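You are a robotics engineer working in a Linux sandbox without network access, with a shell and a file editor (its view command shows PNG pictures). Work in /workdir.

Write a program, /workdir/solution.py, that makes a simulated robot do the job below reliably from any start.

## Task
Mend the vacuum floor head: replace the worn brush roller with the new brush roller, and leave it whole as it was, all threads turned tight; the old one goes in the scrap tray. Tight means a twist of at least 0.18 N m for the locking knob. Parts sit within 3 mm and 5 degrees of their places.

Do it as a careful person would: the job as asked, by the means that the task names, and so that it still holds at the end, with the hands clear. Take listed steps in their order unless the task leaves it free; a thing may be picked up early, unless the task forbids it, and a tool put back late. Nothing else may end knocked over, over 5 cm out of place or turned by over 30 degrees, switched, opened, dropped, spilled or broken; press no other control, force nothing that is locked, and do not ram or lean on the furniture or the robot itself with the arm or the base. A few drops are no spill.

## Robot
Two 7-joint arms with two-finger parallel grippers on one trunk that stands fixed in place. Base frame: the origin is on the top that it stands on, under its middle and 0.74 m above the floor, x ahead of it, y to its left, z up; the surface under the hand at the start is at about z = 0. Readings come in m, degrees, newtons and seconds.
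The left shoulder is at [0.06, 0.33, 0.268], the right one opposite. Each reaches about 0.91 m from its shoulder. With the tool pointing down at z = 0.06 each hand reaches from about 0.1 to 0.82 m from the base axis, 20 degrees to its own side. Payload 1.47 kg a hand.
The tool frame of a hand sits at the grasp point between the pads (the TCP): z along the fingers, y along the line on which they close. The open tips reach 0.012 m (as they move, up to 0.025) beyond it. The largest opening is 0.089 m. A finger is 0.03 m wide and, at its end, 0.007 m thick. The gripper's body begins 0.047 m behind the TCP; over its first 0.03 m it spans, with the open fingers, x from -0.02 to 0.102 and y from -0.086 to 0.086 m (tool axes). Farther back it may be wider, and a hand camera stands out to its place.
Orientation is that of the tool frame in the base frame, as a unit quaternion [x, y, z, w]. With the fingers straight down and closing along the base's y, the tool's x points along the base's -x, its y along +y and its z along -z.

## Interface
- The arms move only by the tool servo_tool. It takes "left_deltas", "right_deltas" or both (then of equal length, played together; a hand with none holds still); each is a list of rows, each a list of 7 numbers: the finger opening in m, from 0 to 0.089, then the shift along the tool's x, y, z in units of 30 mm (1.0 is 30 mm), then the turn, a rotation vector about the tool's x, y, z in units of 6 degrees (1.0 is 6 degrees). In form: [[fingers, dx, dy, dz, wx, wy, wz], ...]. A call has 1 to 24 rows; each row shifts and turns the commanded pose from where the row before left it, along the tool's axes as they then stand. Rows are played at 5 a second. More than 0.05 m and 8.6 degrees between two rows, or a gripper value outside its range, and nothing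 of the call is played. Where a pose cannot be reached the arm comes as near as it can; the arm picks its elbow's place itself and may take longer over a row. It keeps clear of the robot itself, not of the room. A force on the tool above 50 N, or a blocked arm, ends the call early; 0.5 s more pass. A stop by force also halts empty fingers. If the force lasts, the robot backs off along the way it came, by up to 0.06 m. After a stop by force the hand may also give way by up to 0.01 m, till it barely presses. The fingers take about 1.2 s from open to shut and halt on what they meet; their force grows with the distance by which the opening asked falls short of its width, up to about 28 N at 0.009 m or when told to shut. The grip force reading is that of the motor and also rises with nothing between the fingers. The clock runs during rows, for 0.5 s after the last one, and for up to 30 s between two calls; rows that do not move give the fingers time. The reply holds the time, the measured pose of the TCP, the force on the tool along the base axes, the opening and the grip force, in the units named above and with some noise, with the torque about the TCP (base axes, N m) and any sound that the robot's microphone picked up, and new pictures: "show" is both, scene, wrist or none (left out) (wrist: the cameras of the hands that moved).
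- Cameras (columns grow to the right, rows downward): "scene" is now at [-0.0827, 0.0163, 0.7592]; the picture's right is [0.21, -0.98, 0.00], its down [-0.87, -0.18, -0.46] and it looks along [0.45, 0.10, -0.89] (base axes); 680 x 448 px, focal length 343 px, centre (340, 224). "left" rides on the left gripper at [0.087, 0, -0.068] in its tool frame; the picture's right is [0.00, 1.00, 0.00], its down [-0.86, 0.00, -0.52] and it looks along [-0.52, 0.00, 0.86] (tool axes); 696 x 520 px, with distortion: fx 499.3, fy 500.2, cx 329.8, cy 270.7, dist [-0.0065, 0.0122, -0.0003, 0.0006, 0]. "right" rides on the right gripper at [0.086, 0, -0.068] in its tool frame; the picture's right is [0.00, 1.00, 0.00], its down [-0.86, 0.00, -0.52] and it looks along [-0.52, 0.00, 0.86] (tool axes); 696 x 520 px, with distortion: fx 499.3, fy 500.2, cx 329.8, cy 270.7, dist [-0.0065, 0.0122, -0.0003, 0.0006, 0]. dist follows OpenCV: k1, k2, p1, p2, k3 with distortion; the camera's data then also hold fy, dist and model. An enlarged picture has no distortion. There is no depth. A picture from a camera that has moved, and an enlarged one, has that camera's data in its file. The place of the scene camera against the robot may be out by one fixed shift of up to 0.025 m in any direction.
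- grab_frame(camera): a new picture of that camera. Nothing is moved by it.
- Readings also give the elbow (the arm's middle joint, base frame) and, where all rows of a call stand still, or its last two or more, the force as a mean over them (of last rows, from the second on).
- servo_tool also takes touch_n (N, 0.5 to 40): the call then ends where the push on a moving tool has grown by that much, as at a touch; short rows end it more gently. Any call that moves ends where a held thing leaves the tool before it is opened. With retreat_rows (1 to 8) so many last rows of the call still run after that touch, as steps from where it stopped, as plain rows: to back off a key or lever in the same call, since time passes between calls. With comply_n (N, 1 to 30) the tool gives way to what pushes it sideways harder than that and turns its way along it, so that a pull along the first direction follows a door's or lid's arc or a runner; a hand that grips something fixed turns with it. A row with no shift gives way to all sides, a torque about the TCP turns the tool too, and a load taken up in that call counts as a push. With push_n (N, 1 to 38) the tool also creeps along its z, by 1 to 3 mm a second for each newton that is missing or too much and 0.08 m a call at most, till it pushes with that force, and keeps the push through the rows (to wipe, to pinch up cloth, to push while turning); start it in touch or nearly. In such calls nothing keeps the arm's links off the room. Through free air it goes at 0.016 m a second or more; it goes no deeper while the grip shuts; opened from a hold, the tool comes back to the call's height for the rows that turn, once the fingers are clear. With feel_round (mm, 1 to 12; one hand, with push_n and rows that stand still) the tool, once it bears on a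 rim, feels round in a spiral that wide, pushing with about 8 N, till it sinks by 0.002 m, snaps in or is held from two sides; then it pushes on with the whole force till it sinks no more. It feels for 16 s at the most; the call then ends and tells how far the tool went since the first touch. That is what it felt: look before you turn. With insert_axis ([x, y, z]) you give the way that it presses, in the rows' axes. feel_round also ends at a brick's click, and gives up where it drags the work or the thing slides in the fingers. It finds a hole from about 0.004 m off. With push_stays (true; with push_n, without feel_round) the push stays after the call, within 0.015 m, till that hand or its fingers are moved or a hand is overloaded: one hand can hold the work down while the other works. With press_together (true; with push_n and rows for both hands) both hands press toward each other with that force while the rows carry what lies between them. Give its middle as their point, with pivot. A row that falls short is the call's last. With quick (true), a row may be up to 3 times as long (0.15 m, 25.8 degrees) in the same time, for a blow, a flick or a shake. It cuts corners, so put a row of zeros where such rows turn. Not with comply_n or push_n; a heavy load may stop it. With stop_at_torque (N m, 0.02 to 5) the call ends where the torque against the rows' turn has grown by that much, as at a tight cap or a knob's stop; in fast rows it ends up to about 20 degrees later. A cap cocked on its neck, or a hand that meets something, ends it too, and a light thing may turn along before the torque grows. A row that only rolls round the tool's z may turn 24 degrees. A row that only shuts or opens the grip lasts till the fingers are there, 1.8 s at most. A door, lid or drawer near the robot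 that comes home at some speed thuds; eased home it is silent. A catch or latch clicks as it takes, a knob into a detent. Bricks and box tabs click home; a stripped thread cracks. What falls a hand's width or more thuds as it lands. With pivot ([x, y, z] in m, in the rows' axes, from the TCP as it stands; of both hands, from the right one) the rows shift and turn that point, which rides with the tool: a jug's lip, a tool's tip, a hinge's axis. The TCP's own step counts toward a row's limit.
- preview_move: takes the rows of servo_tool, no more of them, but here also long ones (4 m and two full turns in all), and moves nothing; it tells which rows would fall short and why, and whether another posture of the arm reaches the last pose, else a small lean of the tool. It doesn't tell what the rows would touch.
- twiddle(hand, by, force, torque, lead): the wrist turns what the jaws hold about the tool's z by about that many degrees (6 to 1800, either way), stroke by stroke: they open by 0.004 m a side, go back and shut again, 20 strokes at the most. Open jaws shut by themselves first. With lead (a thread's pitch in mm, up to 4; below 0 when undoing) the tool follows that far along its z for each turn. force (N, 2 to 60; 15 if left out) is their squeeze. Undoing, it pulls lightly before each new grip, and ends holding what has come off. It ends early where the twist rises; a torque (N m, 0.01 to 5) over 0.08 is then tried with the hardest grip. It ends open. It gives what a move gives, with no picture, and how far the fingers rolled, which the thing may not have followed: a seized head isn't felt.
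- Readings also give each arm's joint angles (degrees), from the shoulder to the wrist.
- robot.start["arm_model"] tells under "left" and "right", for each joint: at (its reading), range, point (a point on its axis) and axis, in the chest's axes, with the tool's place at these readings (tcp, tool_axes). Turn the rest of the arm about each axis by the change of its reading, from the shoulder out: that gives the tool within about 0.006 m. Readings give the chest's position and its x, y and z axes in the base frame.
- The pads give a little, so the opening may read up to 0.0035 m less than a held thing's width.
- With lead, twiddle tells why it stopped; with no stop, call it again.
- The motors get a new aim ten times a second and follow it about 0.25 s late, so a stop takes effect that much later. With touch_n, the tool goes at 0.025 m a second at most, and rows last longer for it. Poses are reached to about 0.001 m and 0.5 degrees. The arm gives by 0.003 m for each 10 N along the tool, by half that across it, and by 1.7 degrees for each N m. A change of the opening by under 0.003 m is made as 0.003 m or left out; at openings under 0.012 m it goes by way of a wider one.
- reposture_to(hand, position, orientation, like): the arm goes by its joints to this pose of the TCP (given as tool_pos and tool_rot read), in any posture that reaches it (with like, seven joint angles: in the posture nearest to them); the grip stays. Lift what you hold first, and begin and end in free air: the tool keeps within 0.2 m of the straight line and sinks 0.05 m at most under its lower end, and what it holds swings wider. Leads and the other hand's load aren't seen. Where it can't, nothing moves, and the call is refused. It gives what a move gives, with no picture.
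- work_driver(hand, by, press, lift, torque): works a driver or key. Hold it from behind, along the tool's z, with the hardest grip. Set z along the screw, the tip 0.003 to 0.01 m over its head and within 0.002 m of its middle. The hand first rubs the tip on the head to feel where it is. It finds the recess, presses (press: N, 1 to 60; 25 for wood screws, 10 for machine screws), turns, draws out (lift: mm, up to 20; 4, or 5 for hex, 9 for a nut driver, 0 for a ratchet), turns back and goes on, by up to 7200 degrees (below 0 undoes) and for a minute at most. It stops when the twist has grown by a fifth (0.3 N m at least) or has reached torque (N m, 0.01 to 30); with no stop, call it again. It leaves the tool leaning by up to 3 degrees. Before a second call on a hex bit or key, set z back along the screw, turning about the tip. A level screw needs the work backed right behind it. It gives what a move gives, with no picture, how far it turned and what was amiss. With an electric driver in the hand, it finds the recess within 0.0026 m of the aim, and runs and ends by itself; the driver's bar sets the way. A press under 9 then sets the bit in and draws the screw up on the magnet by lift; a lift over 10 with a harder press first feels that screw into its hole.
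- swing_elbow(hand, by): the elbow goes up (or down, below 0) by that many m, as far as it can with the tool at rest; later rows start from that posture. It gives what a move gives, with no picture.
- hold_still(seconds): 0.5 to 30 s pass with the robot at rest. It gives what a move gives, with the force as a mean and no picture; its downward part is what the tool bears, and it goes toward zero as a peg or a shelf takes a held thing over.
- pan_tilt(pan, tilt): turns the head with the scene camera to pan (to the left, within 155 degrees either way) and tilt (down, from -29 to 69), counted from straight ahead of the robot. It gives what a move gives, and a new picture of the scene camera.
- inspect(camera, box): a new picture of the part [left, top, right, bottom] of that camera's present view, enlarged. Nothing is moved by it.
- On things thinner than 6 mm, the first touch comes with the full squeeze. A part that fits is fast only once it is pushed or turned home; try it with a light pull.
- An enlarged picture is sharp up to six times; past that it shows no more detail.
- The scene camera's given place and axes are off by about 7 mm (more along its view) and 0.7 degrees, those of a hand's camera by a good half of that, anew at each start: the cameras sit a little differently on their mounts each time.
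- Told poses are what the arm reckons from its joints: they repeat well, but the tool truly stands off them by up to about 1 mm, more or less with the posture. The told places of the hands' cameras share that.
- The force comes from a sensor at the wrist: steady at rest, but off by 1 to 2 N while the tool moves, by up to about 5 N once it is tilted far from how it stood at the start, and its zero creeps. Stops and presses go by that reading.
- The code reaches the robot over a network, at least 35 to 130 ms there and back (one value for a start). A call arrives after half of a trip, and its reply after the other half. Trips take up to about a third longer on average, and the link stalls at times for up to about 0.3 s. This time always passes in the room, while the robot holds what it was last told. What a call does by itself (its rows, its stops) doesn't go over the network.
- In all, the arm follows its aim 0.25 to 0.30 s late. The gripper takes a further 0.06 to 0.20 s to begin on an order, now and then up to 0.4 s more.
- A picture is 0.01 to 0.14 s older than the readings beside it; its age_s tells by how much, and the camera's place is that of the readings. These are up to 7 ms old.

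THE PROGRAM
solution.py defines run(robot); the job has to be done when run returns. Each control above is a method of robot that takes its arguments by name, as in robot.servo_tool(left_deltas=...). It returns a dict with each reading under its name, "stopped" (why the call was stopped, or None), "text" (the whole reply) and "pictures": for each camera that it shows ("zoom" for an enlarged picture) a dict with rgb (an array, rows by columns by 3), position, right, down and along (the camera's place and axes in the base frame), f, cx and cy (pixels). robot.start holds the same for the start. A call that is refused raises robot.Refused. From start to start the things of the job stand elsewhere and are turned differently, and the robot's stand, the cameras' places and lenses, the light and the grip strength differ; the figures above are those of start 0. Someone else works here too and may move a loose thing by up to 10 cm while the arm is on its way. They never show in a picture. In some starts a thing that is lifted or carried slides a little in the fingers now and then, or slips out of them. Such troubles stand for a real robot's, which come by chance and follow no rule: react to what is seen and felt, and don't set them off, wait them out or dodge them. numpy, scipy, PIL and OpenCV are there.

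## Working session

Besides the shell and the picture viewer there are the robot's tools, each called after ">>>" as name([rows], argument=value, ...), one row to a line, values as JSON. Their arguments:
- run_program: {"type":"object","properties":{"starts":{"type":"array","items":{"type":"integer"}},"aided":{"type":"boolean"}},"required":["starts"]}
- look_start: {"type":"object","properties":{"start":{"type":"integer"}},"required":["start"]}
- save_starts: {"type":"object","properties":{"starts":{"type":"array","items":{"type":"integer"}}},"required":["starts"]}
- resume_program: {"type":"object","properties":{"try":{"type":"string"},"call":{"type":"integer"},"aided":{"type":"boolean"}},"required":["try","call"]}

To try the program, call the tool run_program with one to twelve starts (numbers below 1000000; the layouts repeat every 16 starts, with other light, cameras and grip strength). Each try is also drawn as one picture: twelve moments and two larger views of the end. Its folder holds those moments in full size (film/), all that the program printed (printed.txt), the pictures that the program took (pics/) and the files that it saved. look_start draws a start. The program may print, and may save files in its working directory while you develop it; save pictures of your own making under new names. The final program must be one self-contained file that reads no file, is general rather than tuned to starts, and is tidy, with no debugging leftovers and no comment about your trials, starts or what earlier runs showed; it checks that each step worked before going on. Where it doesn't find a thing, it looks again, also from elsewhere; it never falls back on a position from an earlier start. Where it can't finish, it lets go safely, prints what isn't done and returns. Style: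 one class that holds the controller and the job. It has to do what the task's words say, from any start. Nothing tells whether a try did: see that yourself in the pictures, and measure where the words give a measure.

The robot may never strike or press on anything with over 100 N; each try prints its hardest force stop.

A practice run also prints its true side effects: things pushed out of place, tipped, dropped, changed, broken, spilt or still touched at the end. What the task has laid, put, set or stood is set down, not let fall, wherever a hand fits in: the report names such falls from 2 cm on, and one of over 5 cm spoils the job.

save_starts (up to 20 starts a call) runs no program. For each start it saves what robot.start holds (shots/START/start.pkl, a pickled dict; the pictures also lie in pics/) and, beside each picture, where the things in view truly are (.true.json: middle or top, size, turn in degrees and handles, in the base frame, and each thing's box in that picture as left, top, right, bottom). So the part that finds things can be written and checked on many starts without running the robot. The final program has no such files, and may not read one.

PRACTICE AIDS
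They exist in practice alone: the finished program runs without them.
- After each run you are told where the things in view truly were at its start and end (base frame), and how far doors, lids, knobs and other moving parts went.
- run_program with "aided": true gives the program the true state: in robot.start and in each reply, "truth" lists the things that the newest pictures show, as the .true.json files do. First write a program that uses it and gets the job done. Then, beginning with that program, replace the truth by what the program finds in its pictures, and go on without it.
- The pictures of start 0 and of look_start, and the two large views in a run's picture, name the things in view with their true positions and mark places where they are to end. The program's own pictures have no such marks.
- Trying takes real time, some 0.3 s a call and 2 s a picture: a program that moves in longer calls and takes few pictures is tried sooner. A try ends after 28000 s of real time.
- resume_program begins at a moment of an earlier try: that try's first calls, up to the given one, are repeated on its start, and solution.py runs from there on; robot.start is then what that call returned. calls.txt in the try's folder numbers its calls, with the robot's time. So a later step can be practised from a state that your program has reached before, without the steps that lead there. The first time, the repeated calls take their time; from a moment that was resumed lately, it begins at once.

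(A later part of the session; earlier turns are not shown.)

>>> run_program(starts=[1,3,5,6,7,8,9,10,11,12,13,15], aided=true)

```text
start 1: the program ran to its end; ended at 80 s after 60 calls; force stops 0; side effects: wj brush is still touched; picture: runs/011_start1/film.png
truly, at the start (base frame, m): vacuum floor head middle [0.396, 0.097, 0.024], turned -99.0 degrees; new brush roller middle [0.239, 0.385, 0.024], turned 102.0 degrees; sole plate middle [0.363, 0.102, 0.037], turned -99.0 degrees; locking knob middle [0.416, 0.145, 0.039], turned -99.0 degrees; locking knob middle [0.401, 0.046, 0.039], turned -99.0 degrees; worn brush roller middle [0.334, 0.107, 0.026], turned -99.0 degrees; scrap tray top [0.4, -0.26, 0.004], turned -90.0 degrees; brush rest middle [0.266, 0.317, 0.013], turned -91.0 degrees; leaflet middle [0.66, 0.199, 0.133], turned -91.0 degrees; scrap tray middle [0.4, -0.26, 0.015], turned -90.0 degrees
truly, at the end (base frame, m): vacuum floor head middle [0.396, 0.097, 0.024], turned -99.0 degrees; new brush roller middle [0.24, 0.384, 0.087], turned 102.0 degrees; sole plate middle [0.363, 0.102, 0.037], turned -99.0 degrees; locking knob middle [0.416, 0.145, 0.039], turned -99.0 degrees; locking knob middle [0.401, 0.046, 0.039], turned -99.0 degrees; worn brush roller middle [0.334, 0.107, 0.026], turned -99.0 degrees; scrap tray top [0.4, -0.26, 0.004], turned -90.0 degrees; brush rest middle [0.266, 0.317, 0.013], turned -91.0 degrees; motor filters box middle [0.43, 0.64, 0.07], turned -78.0 degrees; wheel wax tin lid middle [0.41, -0.42, 0.027], turned -90.0 degrees; wheel wax tin middle [0.41, -0.42, 0.013], turned -90.0 degrees

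start 3: the program ran to its end; ended at 78 s after 60 calls; force stops 0; side effects: wj brush is still touched; picture: runs/011_start3/film.png
truly, at the start (base frame, m): vacuum floor head middle [0.308, 0.078, 0.024], turned -128.0 degrees; sole plate middle [0.282, 0.099, 0.037], turned -128.0 degrees; locking knob middle [0.349, 0.11, 0.039], turned -128.0 degrees; locking knob middle [0.287, 0.031, 0.039], turned -128.0 degrees; worn brush roller middle [0.258, 0.117, 0.026], turned -128.0 degrees; scrap tray top [0.35, -0.26, 0.004], turned -90.0 degrees; motor filters box middle [0.38, 0.64, 0.07], turned -78.0 degrees; brush rest middle [0.34, 0.335, 0.013], turned -90.0 degrees; scrap tray middle [0.35, -0.26, 0.015], turned -90.0 degrees; leaflet middle [0.622, 0.147, 0.133], turned -90.0 degrees; wheel wax tin lid middle [0.36, -0.42, 0.027], turned -90.0 degrees; wheel wax tin middle [0.36, -0.42, 0.013], turned -90.0 degrees
truly, at the end (base frame, m): vacuum floor head middle [0.308, 0.078, 0.024], turned -128.0 degrees; new brush roller middle [0.226, 0.451, 0.078], turned 171.0 degrees; sole plate middle [0.282, 0.099, 0.037], turned -128.0 degrees; locking knob middle [0.349, 0.11, 0.039], turned -128.0 degrees; locking knob middle [0.287, 0.031, 0.039], turned -128.0 degrees; worn brush roller middle [0.258, 0.117, 0.026], turned -128.0 degrees; scrap tray top [0.35, -0.26, 0.004], turned -90.0 degrees; brush rest middle [0.34, 0.335, 0.013], turned -90.0 degrees; motor filters box middle [0.38, 0.64, 0.07], turned -78.0 degrees; wheel wax tin lid middle [0.36, -0.42, 0.027], turned -90.0 degrees; wheel wax tin middle [0.36, -0.42, 0.013], turned -90.0 degrees

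start 5: the program ran to its end; ended at 70 s after 60 calls; force stops 0; side effects: wj brush is still touched; picture: runs/011_start5/film.png
truly, at the start (base frame, m): vacuum floor head middle [0.189, 0.065, 0.024], turned -86.0 degrees; new brush roller middle [0.381, 0.202, 0.022], turned 103.0 degrees; sole plate middle [0.155, 0.062, 0.037], turned -86.0 degrees; locking knob middle [0.197, 0.115, 0.039], turned -86.0 degrees; locking knob middle [0.205, 0.016, 0.039], turned -86.0 degrees; worn brush roller middle [0.126, 0.06, 0.026], turned -86.0 degrees; scrap tray top [0.35, -0.26, 0.004], turned -90.0 degrees; leaflet middle [0.579, 0.104, 0.133], turned -92.0 degrees; brush rest middle [0.325, 0.306, 0.013], turned -85.0 degrees; scrap tray middle [0.35, -0.26, 0.015], turned -90.0 degrees
truly, at the end (base frame, m): vacuum floor head middle [0.189, 0.065, 0.024], turned -86.0 degrees; new brush roller middle [0.38, 0.202, 0.085], turned 103.0 degrees; sole plate middle [0.155, 0.062, 0.037], turned -86.0 degrees; locking knob middle [0.197, 0.115, 0.039], turned -86.0 degrees; locking knob middle [0.205, 0.016, 0.039], turned -86.0 degrees; worn brush roller middle [0.126, 0.06, 0.026], turned -86.0 degrees; scrap tray top [0.35, -0.26, 0.004], turned -90.0 degrees; brush rest middle [0.325, 0.306, 0.013], turned -85.0 degrees; leaflet middle [0.579, 0.104, 0.133], turned -92.0 degrees; wheel wax tin lid middle [0.36, -0.42, 0.027], turned -90.0 degrees; motor filters box middle [0.38, 0.64, 0.07], turned -78.0 degrees; wheel wax tin middle [0.36, -0.42, 0.013], turned -90.0 degrees

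start 6: the program ran to its end; ended at 74 s after 60 calls; force stops 0; side effects: wj brush is still touched; picture: runs/011_start6/film.png
truly, at the start (base frame, m): vacuum floor head middle [0.2, 0.099, 0.024], turned -66.0 degrees; new brush roller middle [0.341, 0.471, 0.018], turned 148.0 degrees; sole plate middle [0.17, 0.085, 0.037], turned -66.0 degrees; locking knob middle [0.191, 0.15, 0.039], turned -66.0 degrees; locking knob middle [0.232, 0.059, 0.039], turned -66.0 degrees; worn brush roller middle [0.143, 0.073, 0.026], turned -66.0 degrees; scrap tray top [0.3, -0.26, 0.004], turned -90.0 degrees; leaflet middle [0.574, 0.087, 0.133], turned -89.0 degrees; motor filters box middle [0.33, 0.64, 0.07], turned -78.0 degrees; brush rest middle [0.29, 0.335, 0.013], turned -90.0 degrees
truly, at the end (base frame, m): vacuum floor head middle [0.2, 0.099, 0.024], turned -66.0 degrees; new brush roller middle [0.341, 0.47, 0.082], turned 148.0 degrees; sole plate middle [0.17, 0.085, 0.037], turned -66.0 degrees; locking knob middle [0.191, 0.15, 0.039], turned -66.0 degrees; locking knob middle [0.232, 0.059, 0.039], turned -66.0 degrees; worn brush roller middle [0.143, 0.073, 0.026], turned -66.0 degrees; scrap tray top [0.3, -0.26, 0.004], turned -90.0 degrees; brush rest middle [0.29, 0.335, 0.013], turned -90.0 degrees; motor filters box middle [0.33, 0.64, 0.07], turned -78.0 degrees; wheel wax tin lid middle [0.31, -0.42, 0.027], turned -90.0 degrees; leaflet middle [0.574, 0.087, 0.133], turned -89.0 degrees

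start 7: the program ran to its end; ended at 73 s after 60 calls; force stops 0; side effects: wj brush is still touched; picture: runs/011_start7/film.png
truly, at the start (base frame, m): vacuum floor head middle [0.234, 0.079, 0.024], turned -81.0 degrees; new brush roller middle [0.371, 0.403, 0.023], turned -113.0 degrees; sole plate middle [0.201, 0.074, 0.037], turned -81.0 degrees; locking knob middle [0.238, 0.131, 0.039], turned -81.0 degrees; locking knob middle [0.255, 0.032, 0.039], turned -81.0 degrees; worn brush roller middle [0.172, 0.069, 0.026], turned -81.0 degrees; scrap tray top [0.3, -0.26, 0.004], turned -90.0 degrees; brush rest middle [0.296, 0.337, 0.013], turned -101.0 degrees; leaflet middle [0.56, 0.085, 0.133], turned -87.0 degrees; motor filters box middle [0.33, 0.64, 0.07], turned -78.0 degrees; scrap tray middle [0.3, -0.26, 0.015], turned -90.0 degrees
truly, at the end (base frame, m): vacuum floor head middle [0.234, 0.079, 0.024], turned -81.0 degrees; new brush roller middle [0.372, 0.404, 0.073], turned -113.0 degrees; sole plate middle [0.201, 0.074, 0.037], turned -81.0 degrees; locking knob middle [0.238, 0.131, 0.039], turned -81.0 degrees; locking knob middle [0.255, 0.032, 0.039], turned -81.0 degrees; worn brush roller middle [0.172, 0.069, 0.026], turned -81.0 degrees; scrap tray top [0.3, -0.26, 0.004], turned -90.0 degrees; brush rest middle [0.296, 0.338, 0.013], turned -101.0 degrees; motor filters box middle [0.33, 0.64, 0.07], turned -78.0 degrees; leaflet middle [0.56, 0.085, 0.133], turned -87.0 degrees; wheel wax tin lid middle [0.31, -0.42, 0.027], turned -90.0 degrees

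start 8: the program ran to its end; ended at 77 s after 65 calls; force stops 0; side effects: wj brush is still touched; picture: runs/011_start8/film.png
truly, at the start (base frame, m): vacuum floor head middle [0.313, -0.375, 0.024], turned -55.0 degrees; new brush roller middle [0.241, 0.099, 0.022], turned 84.0 degrees; sole plate middle [0.285, -0.394, 0.037], turned -55.0 degrees; locking knob middle [0.294, -0.327, 0.039], turned -55.0 degrees; locking knob middle [0.352, -0.409, 0.039], turned -55.0 degrees; worn brush roller middle [0.261, -0.411, 0.026], turned -55.0 degrees; scrap tray top [0.35, -0.61, 0.004], turned -90.0 degrees; brush rest middle [0.275, 0.002, 0.013], turned -60.0 degrees; motor filters box middle [0.38, 0.29, 0.07], turned -78.0 degrees; leaflet middle [0.585, -0.307, 0.133], turned -91.0 degrees; wheel wax tin lid middle [0.36, -0.77, 0.027], turned -90.0 degrees; wheel wax tin middle [0.36, -0.77, 0.013], turned -90.0 degrees
truly, at the end (base frame, m): vacuum floor head middle [0.313, -0.375, 0.024], turned -55.0 degrees; new brush roller middle [0.209, 0.173, 0.081], turned 77.0 degrees; sole plate middle [0.285, -0.394, 0.037], turned -55.0 degrees; locking knob middle [0.294, -0.327, 0.039], turned -55.0 degrees; locking knob middle [0.352, -0.409, 0.039], turned -55.0 degrees; worn brush roller middle [0.261, -0.411, 0.026], turned -55.0 degrees; scrap tray top [0.35, -0.61, 0.004], turned -90.0 degrees; brush rest middle [0.275, 0.002, 0.013], turned -60.0 degrees; motor filters box middle [0.38, 0.29, 0.07], turned -78.0 degrees

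start 9: the program ran to its end; ended at 73 s after 60 calls; force stops 0; side effects: wj brush is still touched; picture: runs/011_start9/film.png
truly, at the start (base frame, m): vacuum floor head middle [0.25, 0.099, 0.024], turned -114.0 degrees; new brush roller middle [0.486, 0.497, 0.018], turned -17.0 degrees; sole plate middle [0.219, 0.113, 0.037], turned -114.0 degrees; locking knob middle [0.282, 0.14, 0.039], turned -114.0 degrees; locking knob middle [0.241, 0.048, 0.039], turned -114.0 degrees; worn brush roller middle [0.192, 0.125, 0.026], turned -114.0 degrees; scrap tray top [0.4, -0.26, 0.004], turned -90.0 degrees; motor filters box middle [0.43, 0.64, 0.07], turned -78.0 degrees; brush rest middle [0.39, 0.335, 0.013], turned -90.0 degrees; scrap tray middle [0.4, -0.26, 0.015], turned -90.0 degrees; leaflet middle [0.628, 0.155, 0.133], turned -90.0 degrees
truly, at the end (base frame, m): vacuum floor head middle [0.25, 0.099, 0.024], turned -114.0 degrees; new brush roller middle [0.486, 0.497, 0.081], turned -17.0 degrees; sole plate middle [0.219, 0.113, 0.037], turned -114.0 degrees; locking knob middle [0.282, 0.14, 0.039], turned -114.0 degrees; locking knob middle [0.241, 0.048, 0.039], turned -114.0 degrees; worn brush roller middle [0.192, 0.125, 0.026], turned -114.0 degrees; scrap tray top [0.4, -0.26, 0.004], turned -90.0 degrees; motor filters box middle [0.43, 0.64, 0.07], turned -78.0 degrees; brush rest middle [0.39, 0.335, 0.013], turned -90.0 degrees; wheel wax tin lid middle [0.41, -0.42, 0.027], turned -90.0 degrees; wheel wax tin middle [0.41, -0.42, 0.013], turned -90.0 degrees

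start 10: the program ran to its end; ended at 73 s after 60 calls; force stops 0; side effects: wj brush is still touched; picture: runs/011_start10/film.png
truly, at the start (base frame, m): vacuum floor head middle [0.193, 0.066, 0.024], turned -86.0 degrees; new brush roller middle [0.355, 0.421, 0.018], turned 173.0 degrees; sole plate middle [0.16, 0.063, 0.037], turned -86.0 degrees; locking knob middle [0.202, 0.117, 0.039], turned -86.0 degrees; locking knob middle [0.209, 0.017, 0.039], turned -86.0 degrees; worn brush roller middle [0.13, 0.061, 0.026], turned -86.0 degrees; scrap tray top [0.35, -0.31, 0.004], turned -90.0 degrees; leaflet middle [0.484, -0.032, 0.133], turned -89.0 degrees; brush rest middle [0.34, 0.285, 0.013], turned -90.0 degrees; motor filters box middle [0.38, 0.59, 0.07], turned -78.0 degrees; scrap tray middle [0.35, -0.31, 0.015], turned -90.0 degrees
truly, at the end (base frame, m): vacuum floor head middle [0.193, 0.066, 0.024], turned -86.0 degrees; new brush roller middle [0.355, 0.421, 0.081], turned 173.0 degrees; sole plate middle [0.16, 0.063, 0.037], turned -86.0 degrees; locking knob middle [0.202, 0.117, 0.039], turned -86.0 degrees; locking knob middle [0.209, 0.017, 0.039], turned -86.0 degrees; worn brush roller middle [0.13, 0.061, 0.026], turned -86.0 degrees; scrap tray top [0.35, -0.31, 0.004], turned -90.0 degrees; brush rest middle [0.34, 0.285, 0.013], turned -90.0 degrees; motor filters box middle [0.38, 0.59, 0.07], turned -78.0 degrees; wheel wax tin lid middle [0.36, -0.47, 0.027], turned -90.0 degrees; wheel wax tin middle [0.36, -0.47, 0.013], turned -90.0 degrees

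start 11: the program ran to its end; ended at 58 s after 42 calls; force stops 0; side effects: none; picture: runs/011_start11/film.png
truly, at the start (base frame, m): vacuum floor head middle [0.309, 0.067, 0.024], turned -128.0 degrees; new brush roller middle [0.296, 0.47, 0.018], turned 5.0 degrees; sole plate middle [0.283, 0.087, 0.037], turned -128.0 degrees; locking knob middle [0.35, 0.098, 0.039], turned -128.0 degrees; locking knob middle [0.288, 0.02, 0.039], turned -128.0 degrees; worn brush roller middle [0.26, 0.106, 0.026], turned -128.0 degrees; scrap tray top [0.4, -0.26, 0.004], turned -90.0 degrees; leaflet middle [0.577, 0.02, 0.133], turned -90.0 degrees; motor filters box middle [0.43, 0.64, 0.07], turned -78.0 degrees; brush rest middle [0.39, 0.335, 0.013], turned -90.0 degrees; scrap tray middle [0.4, -0.26, 0.015], turned -90.0 degrees; wheel wax tin lid middle [0.41, -0.42, 0.027], turned -90.0 degrees
truly, at the end (base frame, m): vacuum floor head middle [0.309, 0.067, 0.024], turned -128.0 degrees; new brush roller middle [0.297, 0.467, 0.018], turned 5.0 degrees; sole plate middle [0.283, 0.087, 0.037], turned -128.0 degrees; locking knob middle [0.35, 0.098, 0.039], turned -128.0 degrees; locking knob middle [0.288, 0.02, 0.039], turned -128.0 degrees; worn brush roller middle [0.26, 0.106, 0.026], turned -128.0 degrees; scrap tray top [0.4, -0.26, 0.004], turned -90.0 degrees; brush rest middle [0.39, 0.335, 0.013], turned -90.0 degrees; wheel wax tin lid middle [0.41, -0.42, 0.027], turned -90.0 degrees; wheel wax tin middle [0.41, -0.42, 0.013], turned -90.0 degrees

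start 12: the program ran to its end; ended at 76 s after 60 calls; force stops 0; side effects: wj brush is still touched; picture: runs/011_start12/film.png
truly, at the start (base frame, m): vacuum floor head middle [0.248, 0.191, 0.024], turned -99.0 degrees; new brush roller middle [0.416, 0.541, 0.021], turned -167.0 degrees; sole plate middle [0.215, 0.196, 0.037], turned -99.0 degrees; locking knob middle [0.268, 0.238, 0.039], turned -99.0 degrees; locking knob middle [0.252, 0.139, 0.039], turned -99.0 degrees; worn brush roller middle [0.185, 0.201, 0.026], turned -99.0 degrees; scrap tray top [0.43, 0.115, 0.004], turned 180.0 degrees; scrap tray middle [0.43, 0.115, 0.015], turned 180.0 degrees; brush rest middle [0.358, 0.456, 0.013], turned -104.0 degrees; leaflet middle [0.627, 0.239, 0.133], turned -83.0 degrees; motor filters box middle [0.43, 0.74, 0.07], turned -78.0 degrees; wheel wax tin lid middle [0.41, -0.32, 0.027], turned -90.0 degrees; wheel wax tin middle [0.41, -0.32, 0.013], turned -90.0 degrees
truly, at the end (base frame, m): vacuum floor head middle [0.248, 0.191, 0.024], turned -99.0 degrees; new brush roller middle [0.417, 0.541, 0.085], turned -167.0 degrees; sole plate middle [0.215, 0.196, 0.037], turned -99.0 degrees; locking knob middle [0.268, 0.238, 0.039], turned -99.0 degrees; locking knob middle [0.252, 0.139, 0.039], turned -99.0 degrees; worn brush roller middle [0.185, 0.201, 0.026], turned -99.0 degrees; scrap tray top [0.43, 0.115, 0.004], turned 180.0 degrees; brush rest middle [0.358, 0.456, 0.013], turned -104.0 degrees; motor filters box middle [0.43, 0.74, 0.07], turned -78.0 degrees; leaflet middle [0.628, 0.238, 0.133], turned -84.0 degrees; scrap tray middle [0.43, 0.115, 0.015], turned 180.0 degrees

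start 13: the program ran to its end; ended at 77 s after 60 calls; force stops 0; side effects: wj brush is still touched; picture: runs/011_start13/film.png
truly, at the start (base frame, m): vacuum floor head middle [0.252, 0.055, 0.024], turned -127.0 degrees; new brush roller middle [0.432, 0.421, 0.024], turned -81.0 degrees; sole plate middle [0.225, 0.075, 0.037], turned -127.0 degrees; locking knob middle [0.292, 0.087, 0.039], turned -127.0 degrees; locking knob middle [0.232, 0.007, 0.039], turned -127.0 degrees; worn brush roller middle [0.201, 0.092, 0.026], turned -127.0 degrees; scrap tray top [0.4, -0.26, 0.004], turned -90.0 degrees; leaflet middle [0.557, 0.028, 0.133], turned -94.0 degrees; brush rest middle [0.422, 0.351, 0.013], turned -107.0 degrees; scrap tray middle [0.4, -0.26, 0.015], turned -90.0 degrees; motor filters box middle [0.43, 0.64, 0.07], turned -78.0 degrees; wheel wax tin lid middle [0.41, -0.42, 0.027], turned -90.0 degrees; wheel wax tin middle [0.41, -0.42, 0.013], turned -90.0 degrees
truly, at the end (base frame, m): vacuum floor head middle [0.252, 0.055, 0.024], turned -127.0 degrees; new brush roller middle [0.433, 0.421, 0.087], turned -81.0 degrees; sole plate middle [0.225, 0.075, 0.037], turned -127.0 degrees; locking knob middle [0.292, 0.087, 0.039], turned -127.0 degrees; locking knob middle [0.232, 0.007, 0.039], turned -127.0 degrees; worn brush roller middle [0.201, 0.092, 0.026], turned -127.0 degrees; scrap tray top [0.4, -0.26, 0.004], turned -90.0 degrees; brush rest middle [0.422, 0.351, 0.013], turned -107.0 degrees; motor filters box middle [0.43, 0.64, 0.07], turned -78.0 degrees; leaflet middle [0.557, 0.028, 0.133], turned -94.0 degrees; wheel wax tin lid middle [0.41, -0.42, 0.027], turned -90.0 degrees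; wheel wax tin middle [0.41, -0.42, 0.013], turned -90.0 degrees

start 15: the program ran to its end; ended at 73 s after 60 calls; force stops 0; side effects: wj brush is still touched; picture: runs/011_start15/film.png
truly, at the start (base frame, m): vacuum floor head middle [0.222, 0.076, 0.024], turned -84.0 degrees; new brush roller middle [0.239, 0.408, 0.024], turned -117.0 degrees; sole plate middle [0.189, 0.073, 0.037], turned -84.0 degrees; locking knob middle [0.23, 0.127, 0.039], turned -84.0 degrees; locking knob middle [0.24, 0.028, 0.039], turned -84.0 degrees; worn brush roller middle [0.16, 0.07, 0.026], turned -84.0 degrees; scrap tray top [0.3, -0.26, 0.004], turned -90.0 degrees; leaflet middle [0.519, 0.218, 0.133], turned -90.0 degrees; brush rest middle [0.245, 0.34, 0.013], turned -78.0 degrees; scrap tray middle [0.3, -0.26, 0.015], turned -90.0 degrees
truly, at the end (base frame, m): vacuum floor head middle [0.222, 0.076, 0.024], turned -84.0 degrees; new brush roller middle [0.238, 0.407, 0.084], turned -117.0 degrees; sole plate middle [0.189, 0.073, 0.037], turned -84.0 degrees; locking knob middle [0.23, 0.127, 0.039], turned -84.0 degrees; locking knob middle [0.24, 0.028, 0.039], turned -84.0 degrees; worn brush roller middle [0.16, 0.07, 0.026], turned -84.0 degrees; scrap tray top [0.3, -0.26, 0.004], turned -90.0 degrees; brush rest middle [0.245, 0.34, 0.013], turned -78.0 degrees; leaflet middle [0.519, 0.218, 0.133], turned -90.0 degrees; wheel wax tin lid middle [0.31, -0.42, 0.027], turned -90.0 degrees
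```

```bash
cd /workdir; for d in runs/011_*; do echo == $d; grep -E 'MOVED|refus|STOP|Error|near' $d/log.txt | cut -c1-200;  grep -E '^held' $d/log.txt | sed -n '1p;$p' | cut -c1-150; done; grep -E '^(zero|tiny|2mm)' runs/011_start6/log.txt
```

```text
== runs/011_start1
held 47.0 [-0.  0. 15.] -179.8 3 0.036 None
held 64.4 [-1. -0. 14.] 180.0 3 0.0356 None
== runs/011_start10
held 42.0 [ 0. -0. 14.] -0.0 1 0.0356 None
held 58.3 [-1. -1. 14.] -0.1 1 0.0356 None
== runs/011_start11
STOP stopped in row 3 (left hand): the held thing left the tool; the commanded pose is now the measured one
held 43.4 [ 1.  3. 60.] 179.6 11 0.0031 None
held 43.4 [ 1.  3. 60.] 179.6 11 0.0031 None
== runs/011_start12
held 44.8 [ 1. -0. 14.] 0.1 4 0.0359 None
held 61.4 [ 0. -0. 14.] -0.1 4 0.0359 None
== runs/011_start13
held 46.1 [ 0.  0. 14.] 0.1 3 0.036 None
held 62.4 [ 0.  1. 14.] -0.0 3 0.036 None
== runs/011_start15
held 43.2 [-1.  1. 14.] 0.7 4 0.0359 None
held 58.9 [-1. -0. 18.] -0.1 2 0.0359 None
== runs/011_start3
held 45.4 [-0. -1. 14.] -0.1 1 0.036 None
held 62.9 [15. -0. 17.] 0.8 4 0.036 None
== runs/011_start5
held 40.8 [-0.  1. 14.] -0.2 2 0.0355 None
held 56.4 [-0.  1. 14.] -0.2 2 0.0355 None
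== runs/011_start6
held 42.7 [-1.  1. 14.] 0.2 1 0.036 None
held 59.1 [ 0.  0. 14.] 0.2 0 0.036 None
== runs/011_start7
STOP stopped in row 2 (left hand): the force on the tool changed by as much as was asked; the commanded pose now lies on the row's line, as far along as the tool got
held 42.0 [ 1. -0. 27.] 0.1 3 0.0353 None
held 59.5 [ 1. -0. 28.] 0.1 3 0.0353 None
== runs/011_start8
MOVED
held 47.5 [ 1.  0. 14.] -0.6 11 0.036 None
held 63.0 [ 0. -0. 14.] 0.1 11 0.036 None
== runs/011_start9
held 43.5 [-0. -0. 15.] -179.9 0 0.0359 None
held 58.9 [ 0.  0. 15.] -180.0 0 0.0359 None
zero [0.341, 0.4707, 0.1076] [0.961, -0.277, 0.0, -0.002]
zero [0.3411, 0.4707, 0.1076] [0.961, -0.277, 0.0, -0.002]
zero [0.3411, 0.4707, 0.1076] [0.961, -0.277, 0.0, -0.002]
zero [0.3411, 0.4707, 0.1076] [0.961, -0.277, 0.0, -0.002]
tiny [0.3411, 0.4707, 0.1076] [0.961, -0.277, 0.0, -0.002]
tiny [0.3411, 0.4707, 0.1076] [0.961, -0.277, 0.0, -0.002]
tiny [0.3411, 0.4708, 0.1076] [0.961, -0.277, 0.0, -0.002]
tiny [0.341, 0.4707, 0.1073] [0.961, -0.277, 0.0, -0.002]
tiny [0.3419, 0.4709, 0.1071] [0.961, -0.277, 0.002, 0.002]
tiny [0.3417, 0.4709, 0.1069] [0.961, -0.277, 0.001, 0.002]
2mm [0.3415, 0.4707, 0.1051] [0.961, -0.277, 0.001, 0.003]
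2mm [0.3417, 0.4707, 0.1032] [0.961, -0.277, 0.001, 0.002]
2mm [0.3414, 0.4707, 0.1009] [0.961, -0.277, 0.001, 0.002]
2mm [0.3417, 0.4707, 0.0989] [0.961, -0.277, 0.001, 0.002]
2mm [0.3416, 0.4706, 0.097] [0.961, -0.277, 0.002, 0.002]
2mm [0.3415, 0.4705, 0.0953] [0.961, -0.277, 0.001, 0.002]
```

```bash
cd /workdir; for s in 3 15; do grep -E '^held' runs/011_start$s/log.txt | cut -c1-100; done; grep -A3 '^grip' runs/011_start11/log.txt | cut -c1-400; grep -B3 -A3 MOVED runs/011_start8/log.txt | cut -c1-150
python3 - <<'EOF'
import pickle,numpy as np
from PIL import Image
L=pickle.load(open('runs/011_start3/log.pkl','rb'))
ims=[l['pic']['rgb'] for l in L if l['tag']=='survey']
L=pickle.load(open('runs/011_start8/log.pkl','rb'))
ims+=[l['pic']['rgb'] for l in L if l['tag']=='survey']
W=np.vstack([np.hstack([ims[i] for i in o]) for o in ((1,3,2,0),(5,7,6,4))])
Image.fromarray(W).resize((1670,624),Image.LANCZOS).save('pics/a.png')
import glob
ims=[]
for f in sorted(glob.glob('runs/01[01]_*/log.pkl')):
    L=pickle.load(open(f,'rb')); ims.append([l['pic']['rgb'] for l in L if l['tag']=='survey'][2])
ims+= [ims[0]*0]*(15-len(ims))
W=np.vstack([np.hstack(ims[i*5:i*5+5]) for i in range(3)])
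Image.fromarray(W).resize((1740,780),Image.LANCZOS).save('pics/b.png')
EOF
```

```text
held 45.4 [-0. -1. 14.] -0.1 1 0.036 None
held 46.6 [-0.  0. 15.] -0.6 1 0.036 None
held 48.6 [-0. -0. 15.] -0.2 0 0.0364 None
held 50.8 [ 4. -0. 16.] 0.8 4 0.036 None
held 53.0 [12.  0. 17.] -0.7 4 0.036 None
held 55.0 [11.  0. 16.] -0.2 3 0.036 None
held 57.0 [12. -0. 17.] -0.1 3 0.036 None
held 58.9 [12. -0. 16.] -0.6 3 0.036 None
held 60.9 [15. -1. 17.] 0.8 4 0.036 None
held 62.9 [15. -0. 17.] 0.8 4 0.036 None
held 43.2 [-1.  1. 14.] 0.7 4 0.0359 None
held 44.3 [-1. -0. 15.] 0.2 4 0.0359 None
held 46.1 [-1.  0. 14.] 0.2 3 0.0359 None
held 48.0 [-1.  0. 14.] 0.8 4 0.0359 None
held 49.8 [-0. -0. 15.] -0.2 4 0.0359 None
held 51.7 [-1. -0. 15.] -0.2 4 0.0359 None
held 53.5 [-0.  0. 15.] 0.5 4 0.0359 None
held 55.2 [-1. -0. 14.] -0.1 4 0.0359 None
held 57.0 [-0. -0. 18.] -0.2 2 0.0359 None
held 58.9 [-1. -0. 18.] -0.1 2 0.0359 None
grip 0 0.036 27.7 [0.4, -0.8, -0.4]
STOP stopped in row 3 (left hand): the held thing left the tool; the commanded pose is now the measured one
held 43.4 [ 1.  3. 60.] 179.6 11 0.0031 None
taken
[('new brush ro', [0.241, 0.099, 0.022], 84.0, 3)]
move left [0.241 0.099 0.082] err [0.9 0.5 0. ] 0.36 F [-0.1, 0.0, 0.1] gap 0.0601 [50.3, -18.9, 1.6, 163.4, 0.8, 35.3, -44.5]
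[('new brush ro', [0.209, 0.173, 0.018], 77.0, 10)]
MOVED
rep left 40.6 [ 0.0004 -0.0003  0.0004] [47.1, -55.2, -0.5, 156.9, -0.4, 78.3, -55.9] None
[('new brush ro', [0.209, 0.173, 0.018], 77.0, 10)]
move left [0.209 0.173 0.078] err [-0.4  0.8 -0.4] 0.35 F [0.0, 0.0, 0.1] gap 0.0601 [46.9, -39.7, -0.5, 177.6, -0.8, 42.3, -56.1]
```

View /workdir/pics/a.png

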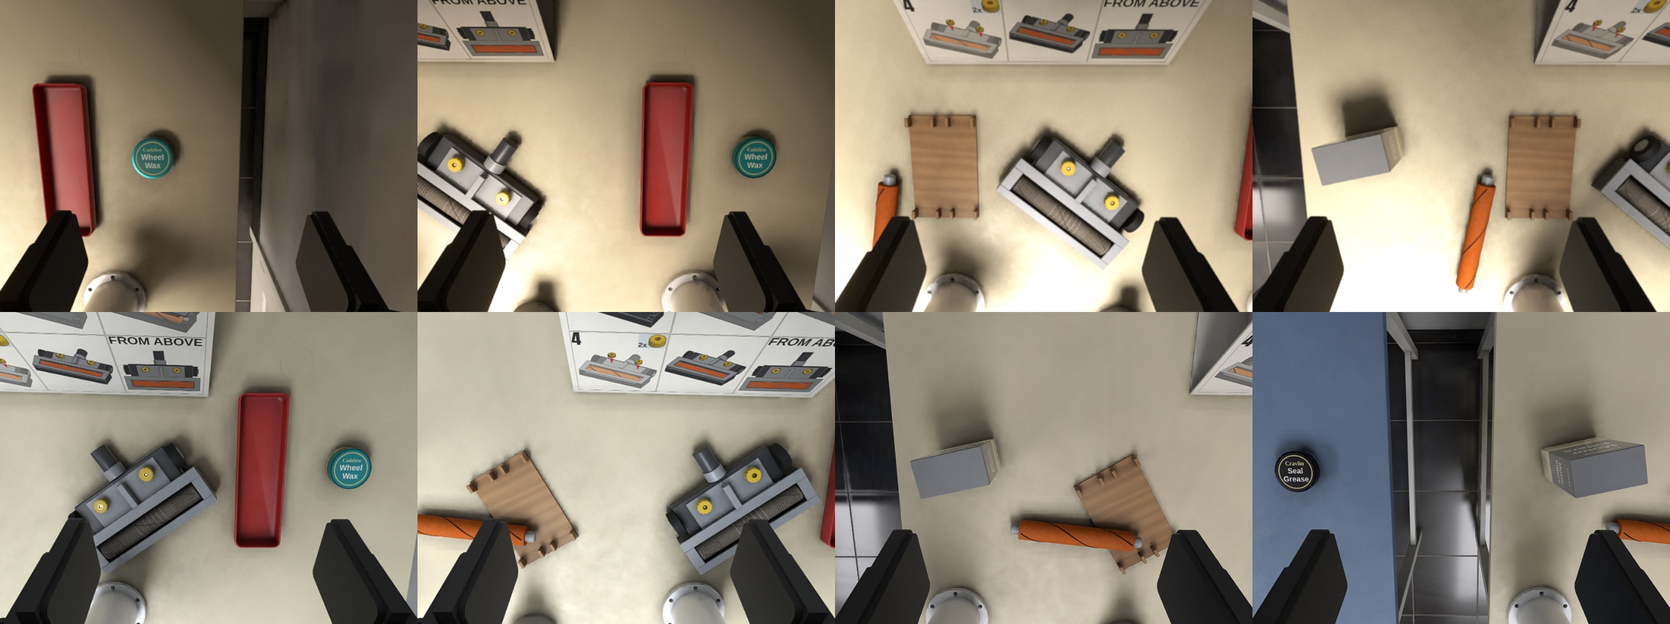

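View /workdir/pics/b.png

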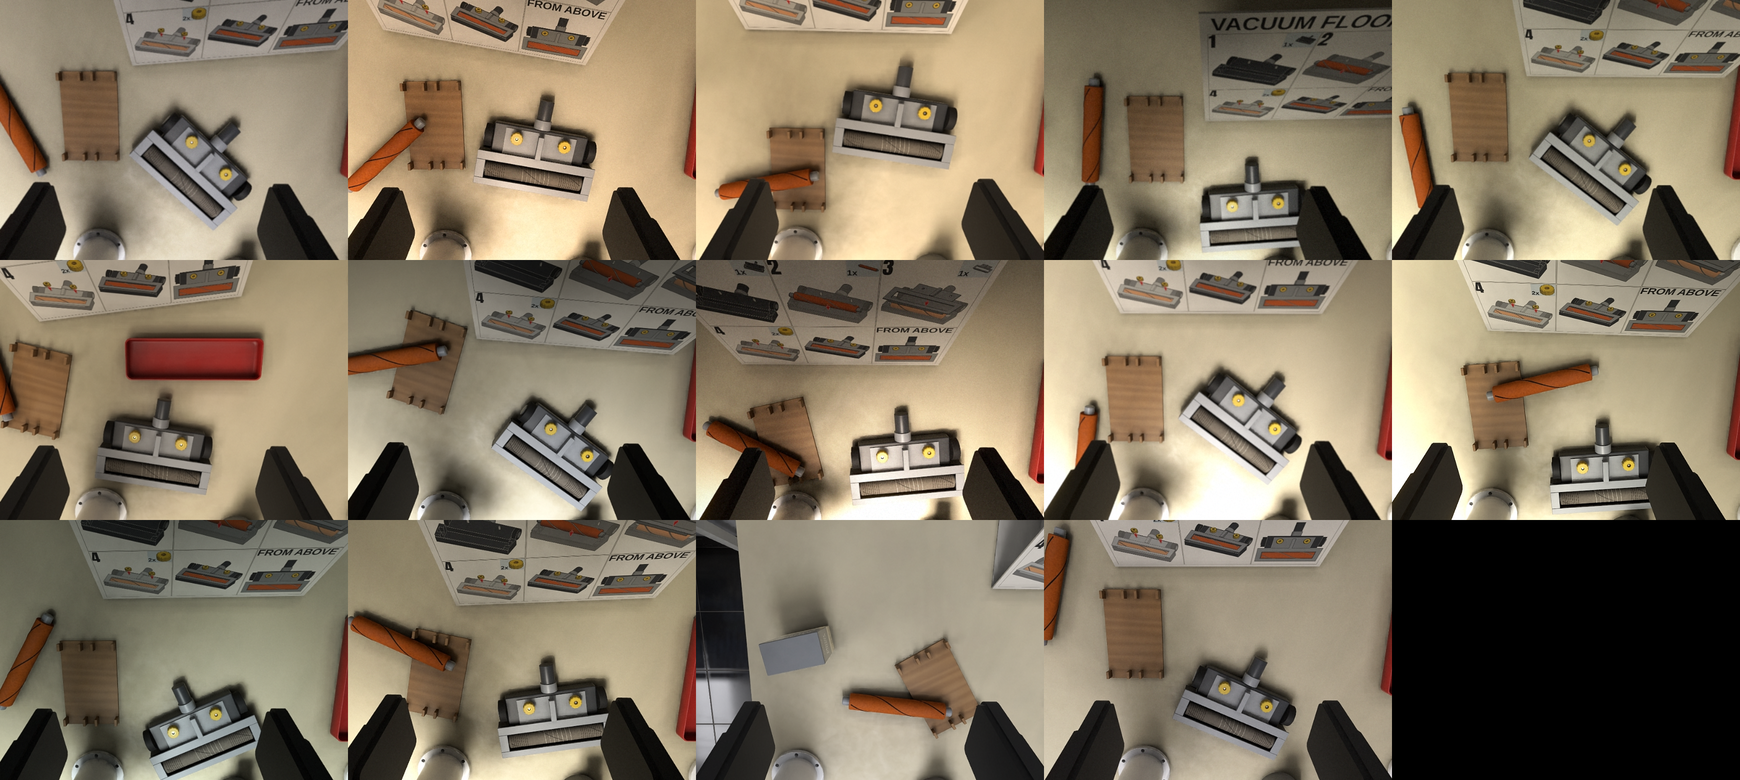

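```bash
cd /workdir
cat > dev/tri.py <<'EOF'
import json,numpy as np,sys
def cam(f):
    j=json.load(open(f+'.json')); return j
def ray(j,u,v):
    d=np.array(j['right'])*(u-j['cx'])/j['f']+np.array(j['down'])*(v-j['cy'])/j.get('fy',j['f'])+np.array(j['along'])
    return np.array(j['position']),d/np.linalg.norm(d)
def tri(obs):
    A=np.zeros((3,3));b=np.zeros(3)
    for f,u,v in obs:
        o,d=ray(cam(f),u,v); M=np.eye(3)-np.outer(d,d); A+=M; b+=M@o
    return np.linalg.solve(A,b)
def atz(f,u,v,z):
    o,d=ray(cam(f),u,v); return o+d*(z-o[2])/d[2]
a=np.radians(-48); R=np.array([[np.cos(a),np.sin(a),0],[-np.sin(a),np.cos(a),0],[0,0,1]])
A='runs/008_start0/pics/181_right';B='runs/008_start0/pics/182_right';C='runs/007_start0/pics/149_right';D='runs/008_start0/pics/167_right'
O=(atz(A,250,181,.044)+atz(A,253,366,.044))/2*[1,1,0]; print(O)
L=lambda p: np.round(R@(p-O)*1000,1)
for n,f,u,v,z in [('stud',A,250,181,.044),('stud',A,253,366,.044),('tr',A,331,37,.042),('tr',A,460,37,.042),('tr',A,328,487,.042),('tr',A,449,487,.042),('end',A,337,30,.042),('end',A,445,496,.042),('wall',A,336,260,.042),('wall',A,330,260,.042),('deck',A,209,88,.028),('deck',A,217,443,.028),('neck',A,101,270,.022),('neck',A,140,245,.022),('neck',A,140,296,.022),('collar',A,173,270,.03),('collar',A,195,240,.022),('collar',A,195,302,.022),('wheel',A,216,70,.024),('wheel',A,306,70,.024),('wheel',A,260,42,.048),('wheel',A,260,80,.048),('slot',A,376,50,.036),('slot',A,414,50,.036),('seat',A,350,65,.042),
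 ('pl',C,344,3,.046),('pl',C,504,2,.046),('pl',C,343,514,.046),('pl',C,485,516,.046),('win',C,385,45,.046),('win',C,471,45,.046),('win',C,379,479,.046),('win',C,458,482,.046),('tab',C,232,119,.032),('tab',C,238,414,.032),('rib',C,243,263,.046),('rib',C,341,286,.046),
 ('worn',D,361,90,.026),('worn',D,429,90,.026),('worn',D,395,73,.044),('worn',D,388,463,.044),('stub',D,381,58,.026),('stub',D,413,58,.026),('stub',D,397,46,.034)]:
    print(n,L(atz(f,u,v,z)),end='; ')
print()
for n,o in [('stud',[(A,250,181),(B,235,352)]),('stud',[(A,253,366),(B,426,353)]),('deck',[(A,209,88),(B,155,377)]),('deck',[(A,217,443),(B,509,377)]),('tr',[(A,337,30),(B,78,271)])]: print(n,L(tri(o)))
EOF
python3 dev/tri.py
python3 - <<'EOF'
from PIL import Image
a=Image.open('/workdir/runs/008_start0/pics/182_right.png').crop((40,110,240,400)).resize((600,870),Image.LANCZOS).point(lambda v:int(255*(v/255)**0.6))
b=Image.open('/workdir/runs/003_start0/pics/008_right.png').crop((380,30,690,330)).resize((900,870),Image.LANCZOS).point(lambda v:int(255*(v/255)**0.6))
W=Image.new('RGB',(1500,870));W.paste(a,(0,0));W.paste(b,(600,0));W.save('/workdir/pics/a.png')
EOF
```

```text
[0.31538516 0.04571534 0.        ]
stud [  0.1 -47.7  44. ]; stud [-0.1 47.7 44. ]; tr [ -40.5 -117.8   42. ]; tr [-104.  -117.8   42. ]; tr [-39.5 115.1  42. ]; tr [-104.8  114.7   42. ]; end [ -43.5 -121.1   42. ]; end [-102.8  119.9   42. ]; wall [-43.4  -7.8  42. ]; wall [-40.3  -7.8  42. ]; deck [ 23.6 -97.   28. ]; deck [23.5 97.2 28. ]; neck [87.7 -0.2 22. ]; neck [ 65.4 -14.2  22. ]; neck [66.4 14.4 22. ]; collar [44.9 -1.2 30. ]; collar [ 34.7 -17.1  22. ]; collar [35.6 17.7 22. ]; wheel [  20.7 -107.3   24. ]; wheel [ -27.2 -107.3   24. ]; wheel [  -6.3 -113.4   48. ]; wheel [ -6.1 -95.7  48. ]; slot [ -63.2 -113.6   36.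 ]; slot [ -82.4 -113.6   36. ]; seat [ -50.  -104.5   42. ]; pl [ -35.1 -120.5   46. ]; pl [-105.8 -121.2   46. ]; pl [-36.1 118.9  46. ]; pl [-106.2  119.6   46. ]; win [ -53.5 -102.8   46. ]; win [ -91.8 -102.9   46. ]; win [-53.6 100.6  46. ]; win [-92.4 102.   46. ]; tab [ 18.1 -73.1  32. ]; tab [17.5 73.7 32. ]; rib [11.3 -5.1 46. ]; rib [-34.5   5.6  46. ]; worn [-56.  -97.9  26. ]; worn [-92.2 -98.2  26. ]; worn [ -71.7 -101.7   44. ]; worn [-72.  100.1  44. ]; stub [ -66.4 -114.4   26. ]; stub [ -83.3 -114.5   26. ]; stub [ -73.7 -117.8   34. ]; 
stud [  0.5 -48.7  39.9]
stud [ 0.5 48.6 39.9]
deck [ 23.8 -97.4  26.9]
deck [24.4 98.9 24.4]
tr [ -43.5 -122.1   39.5]
```

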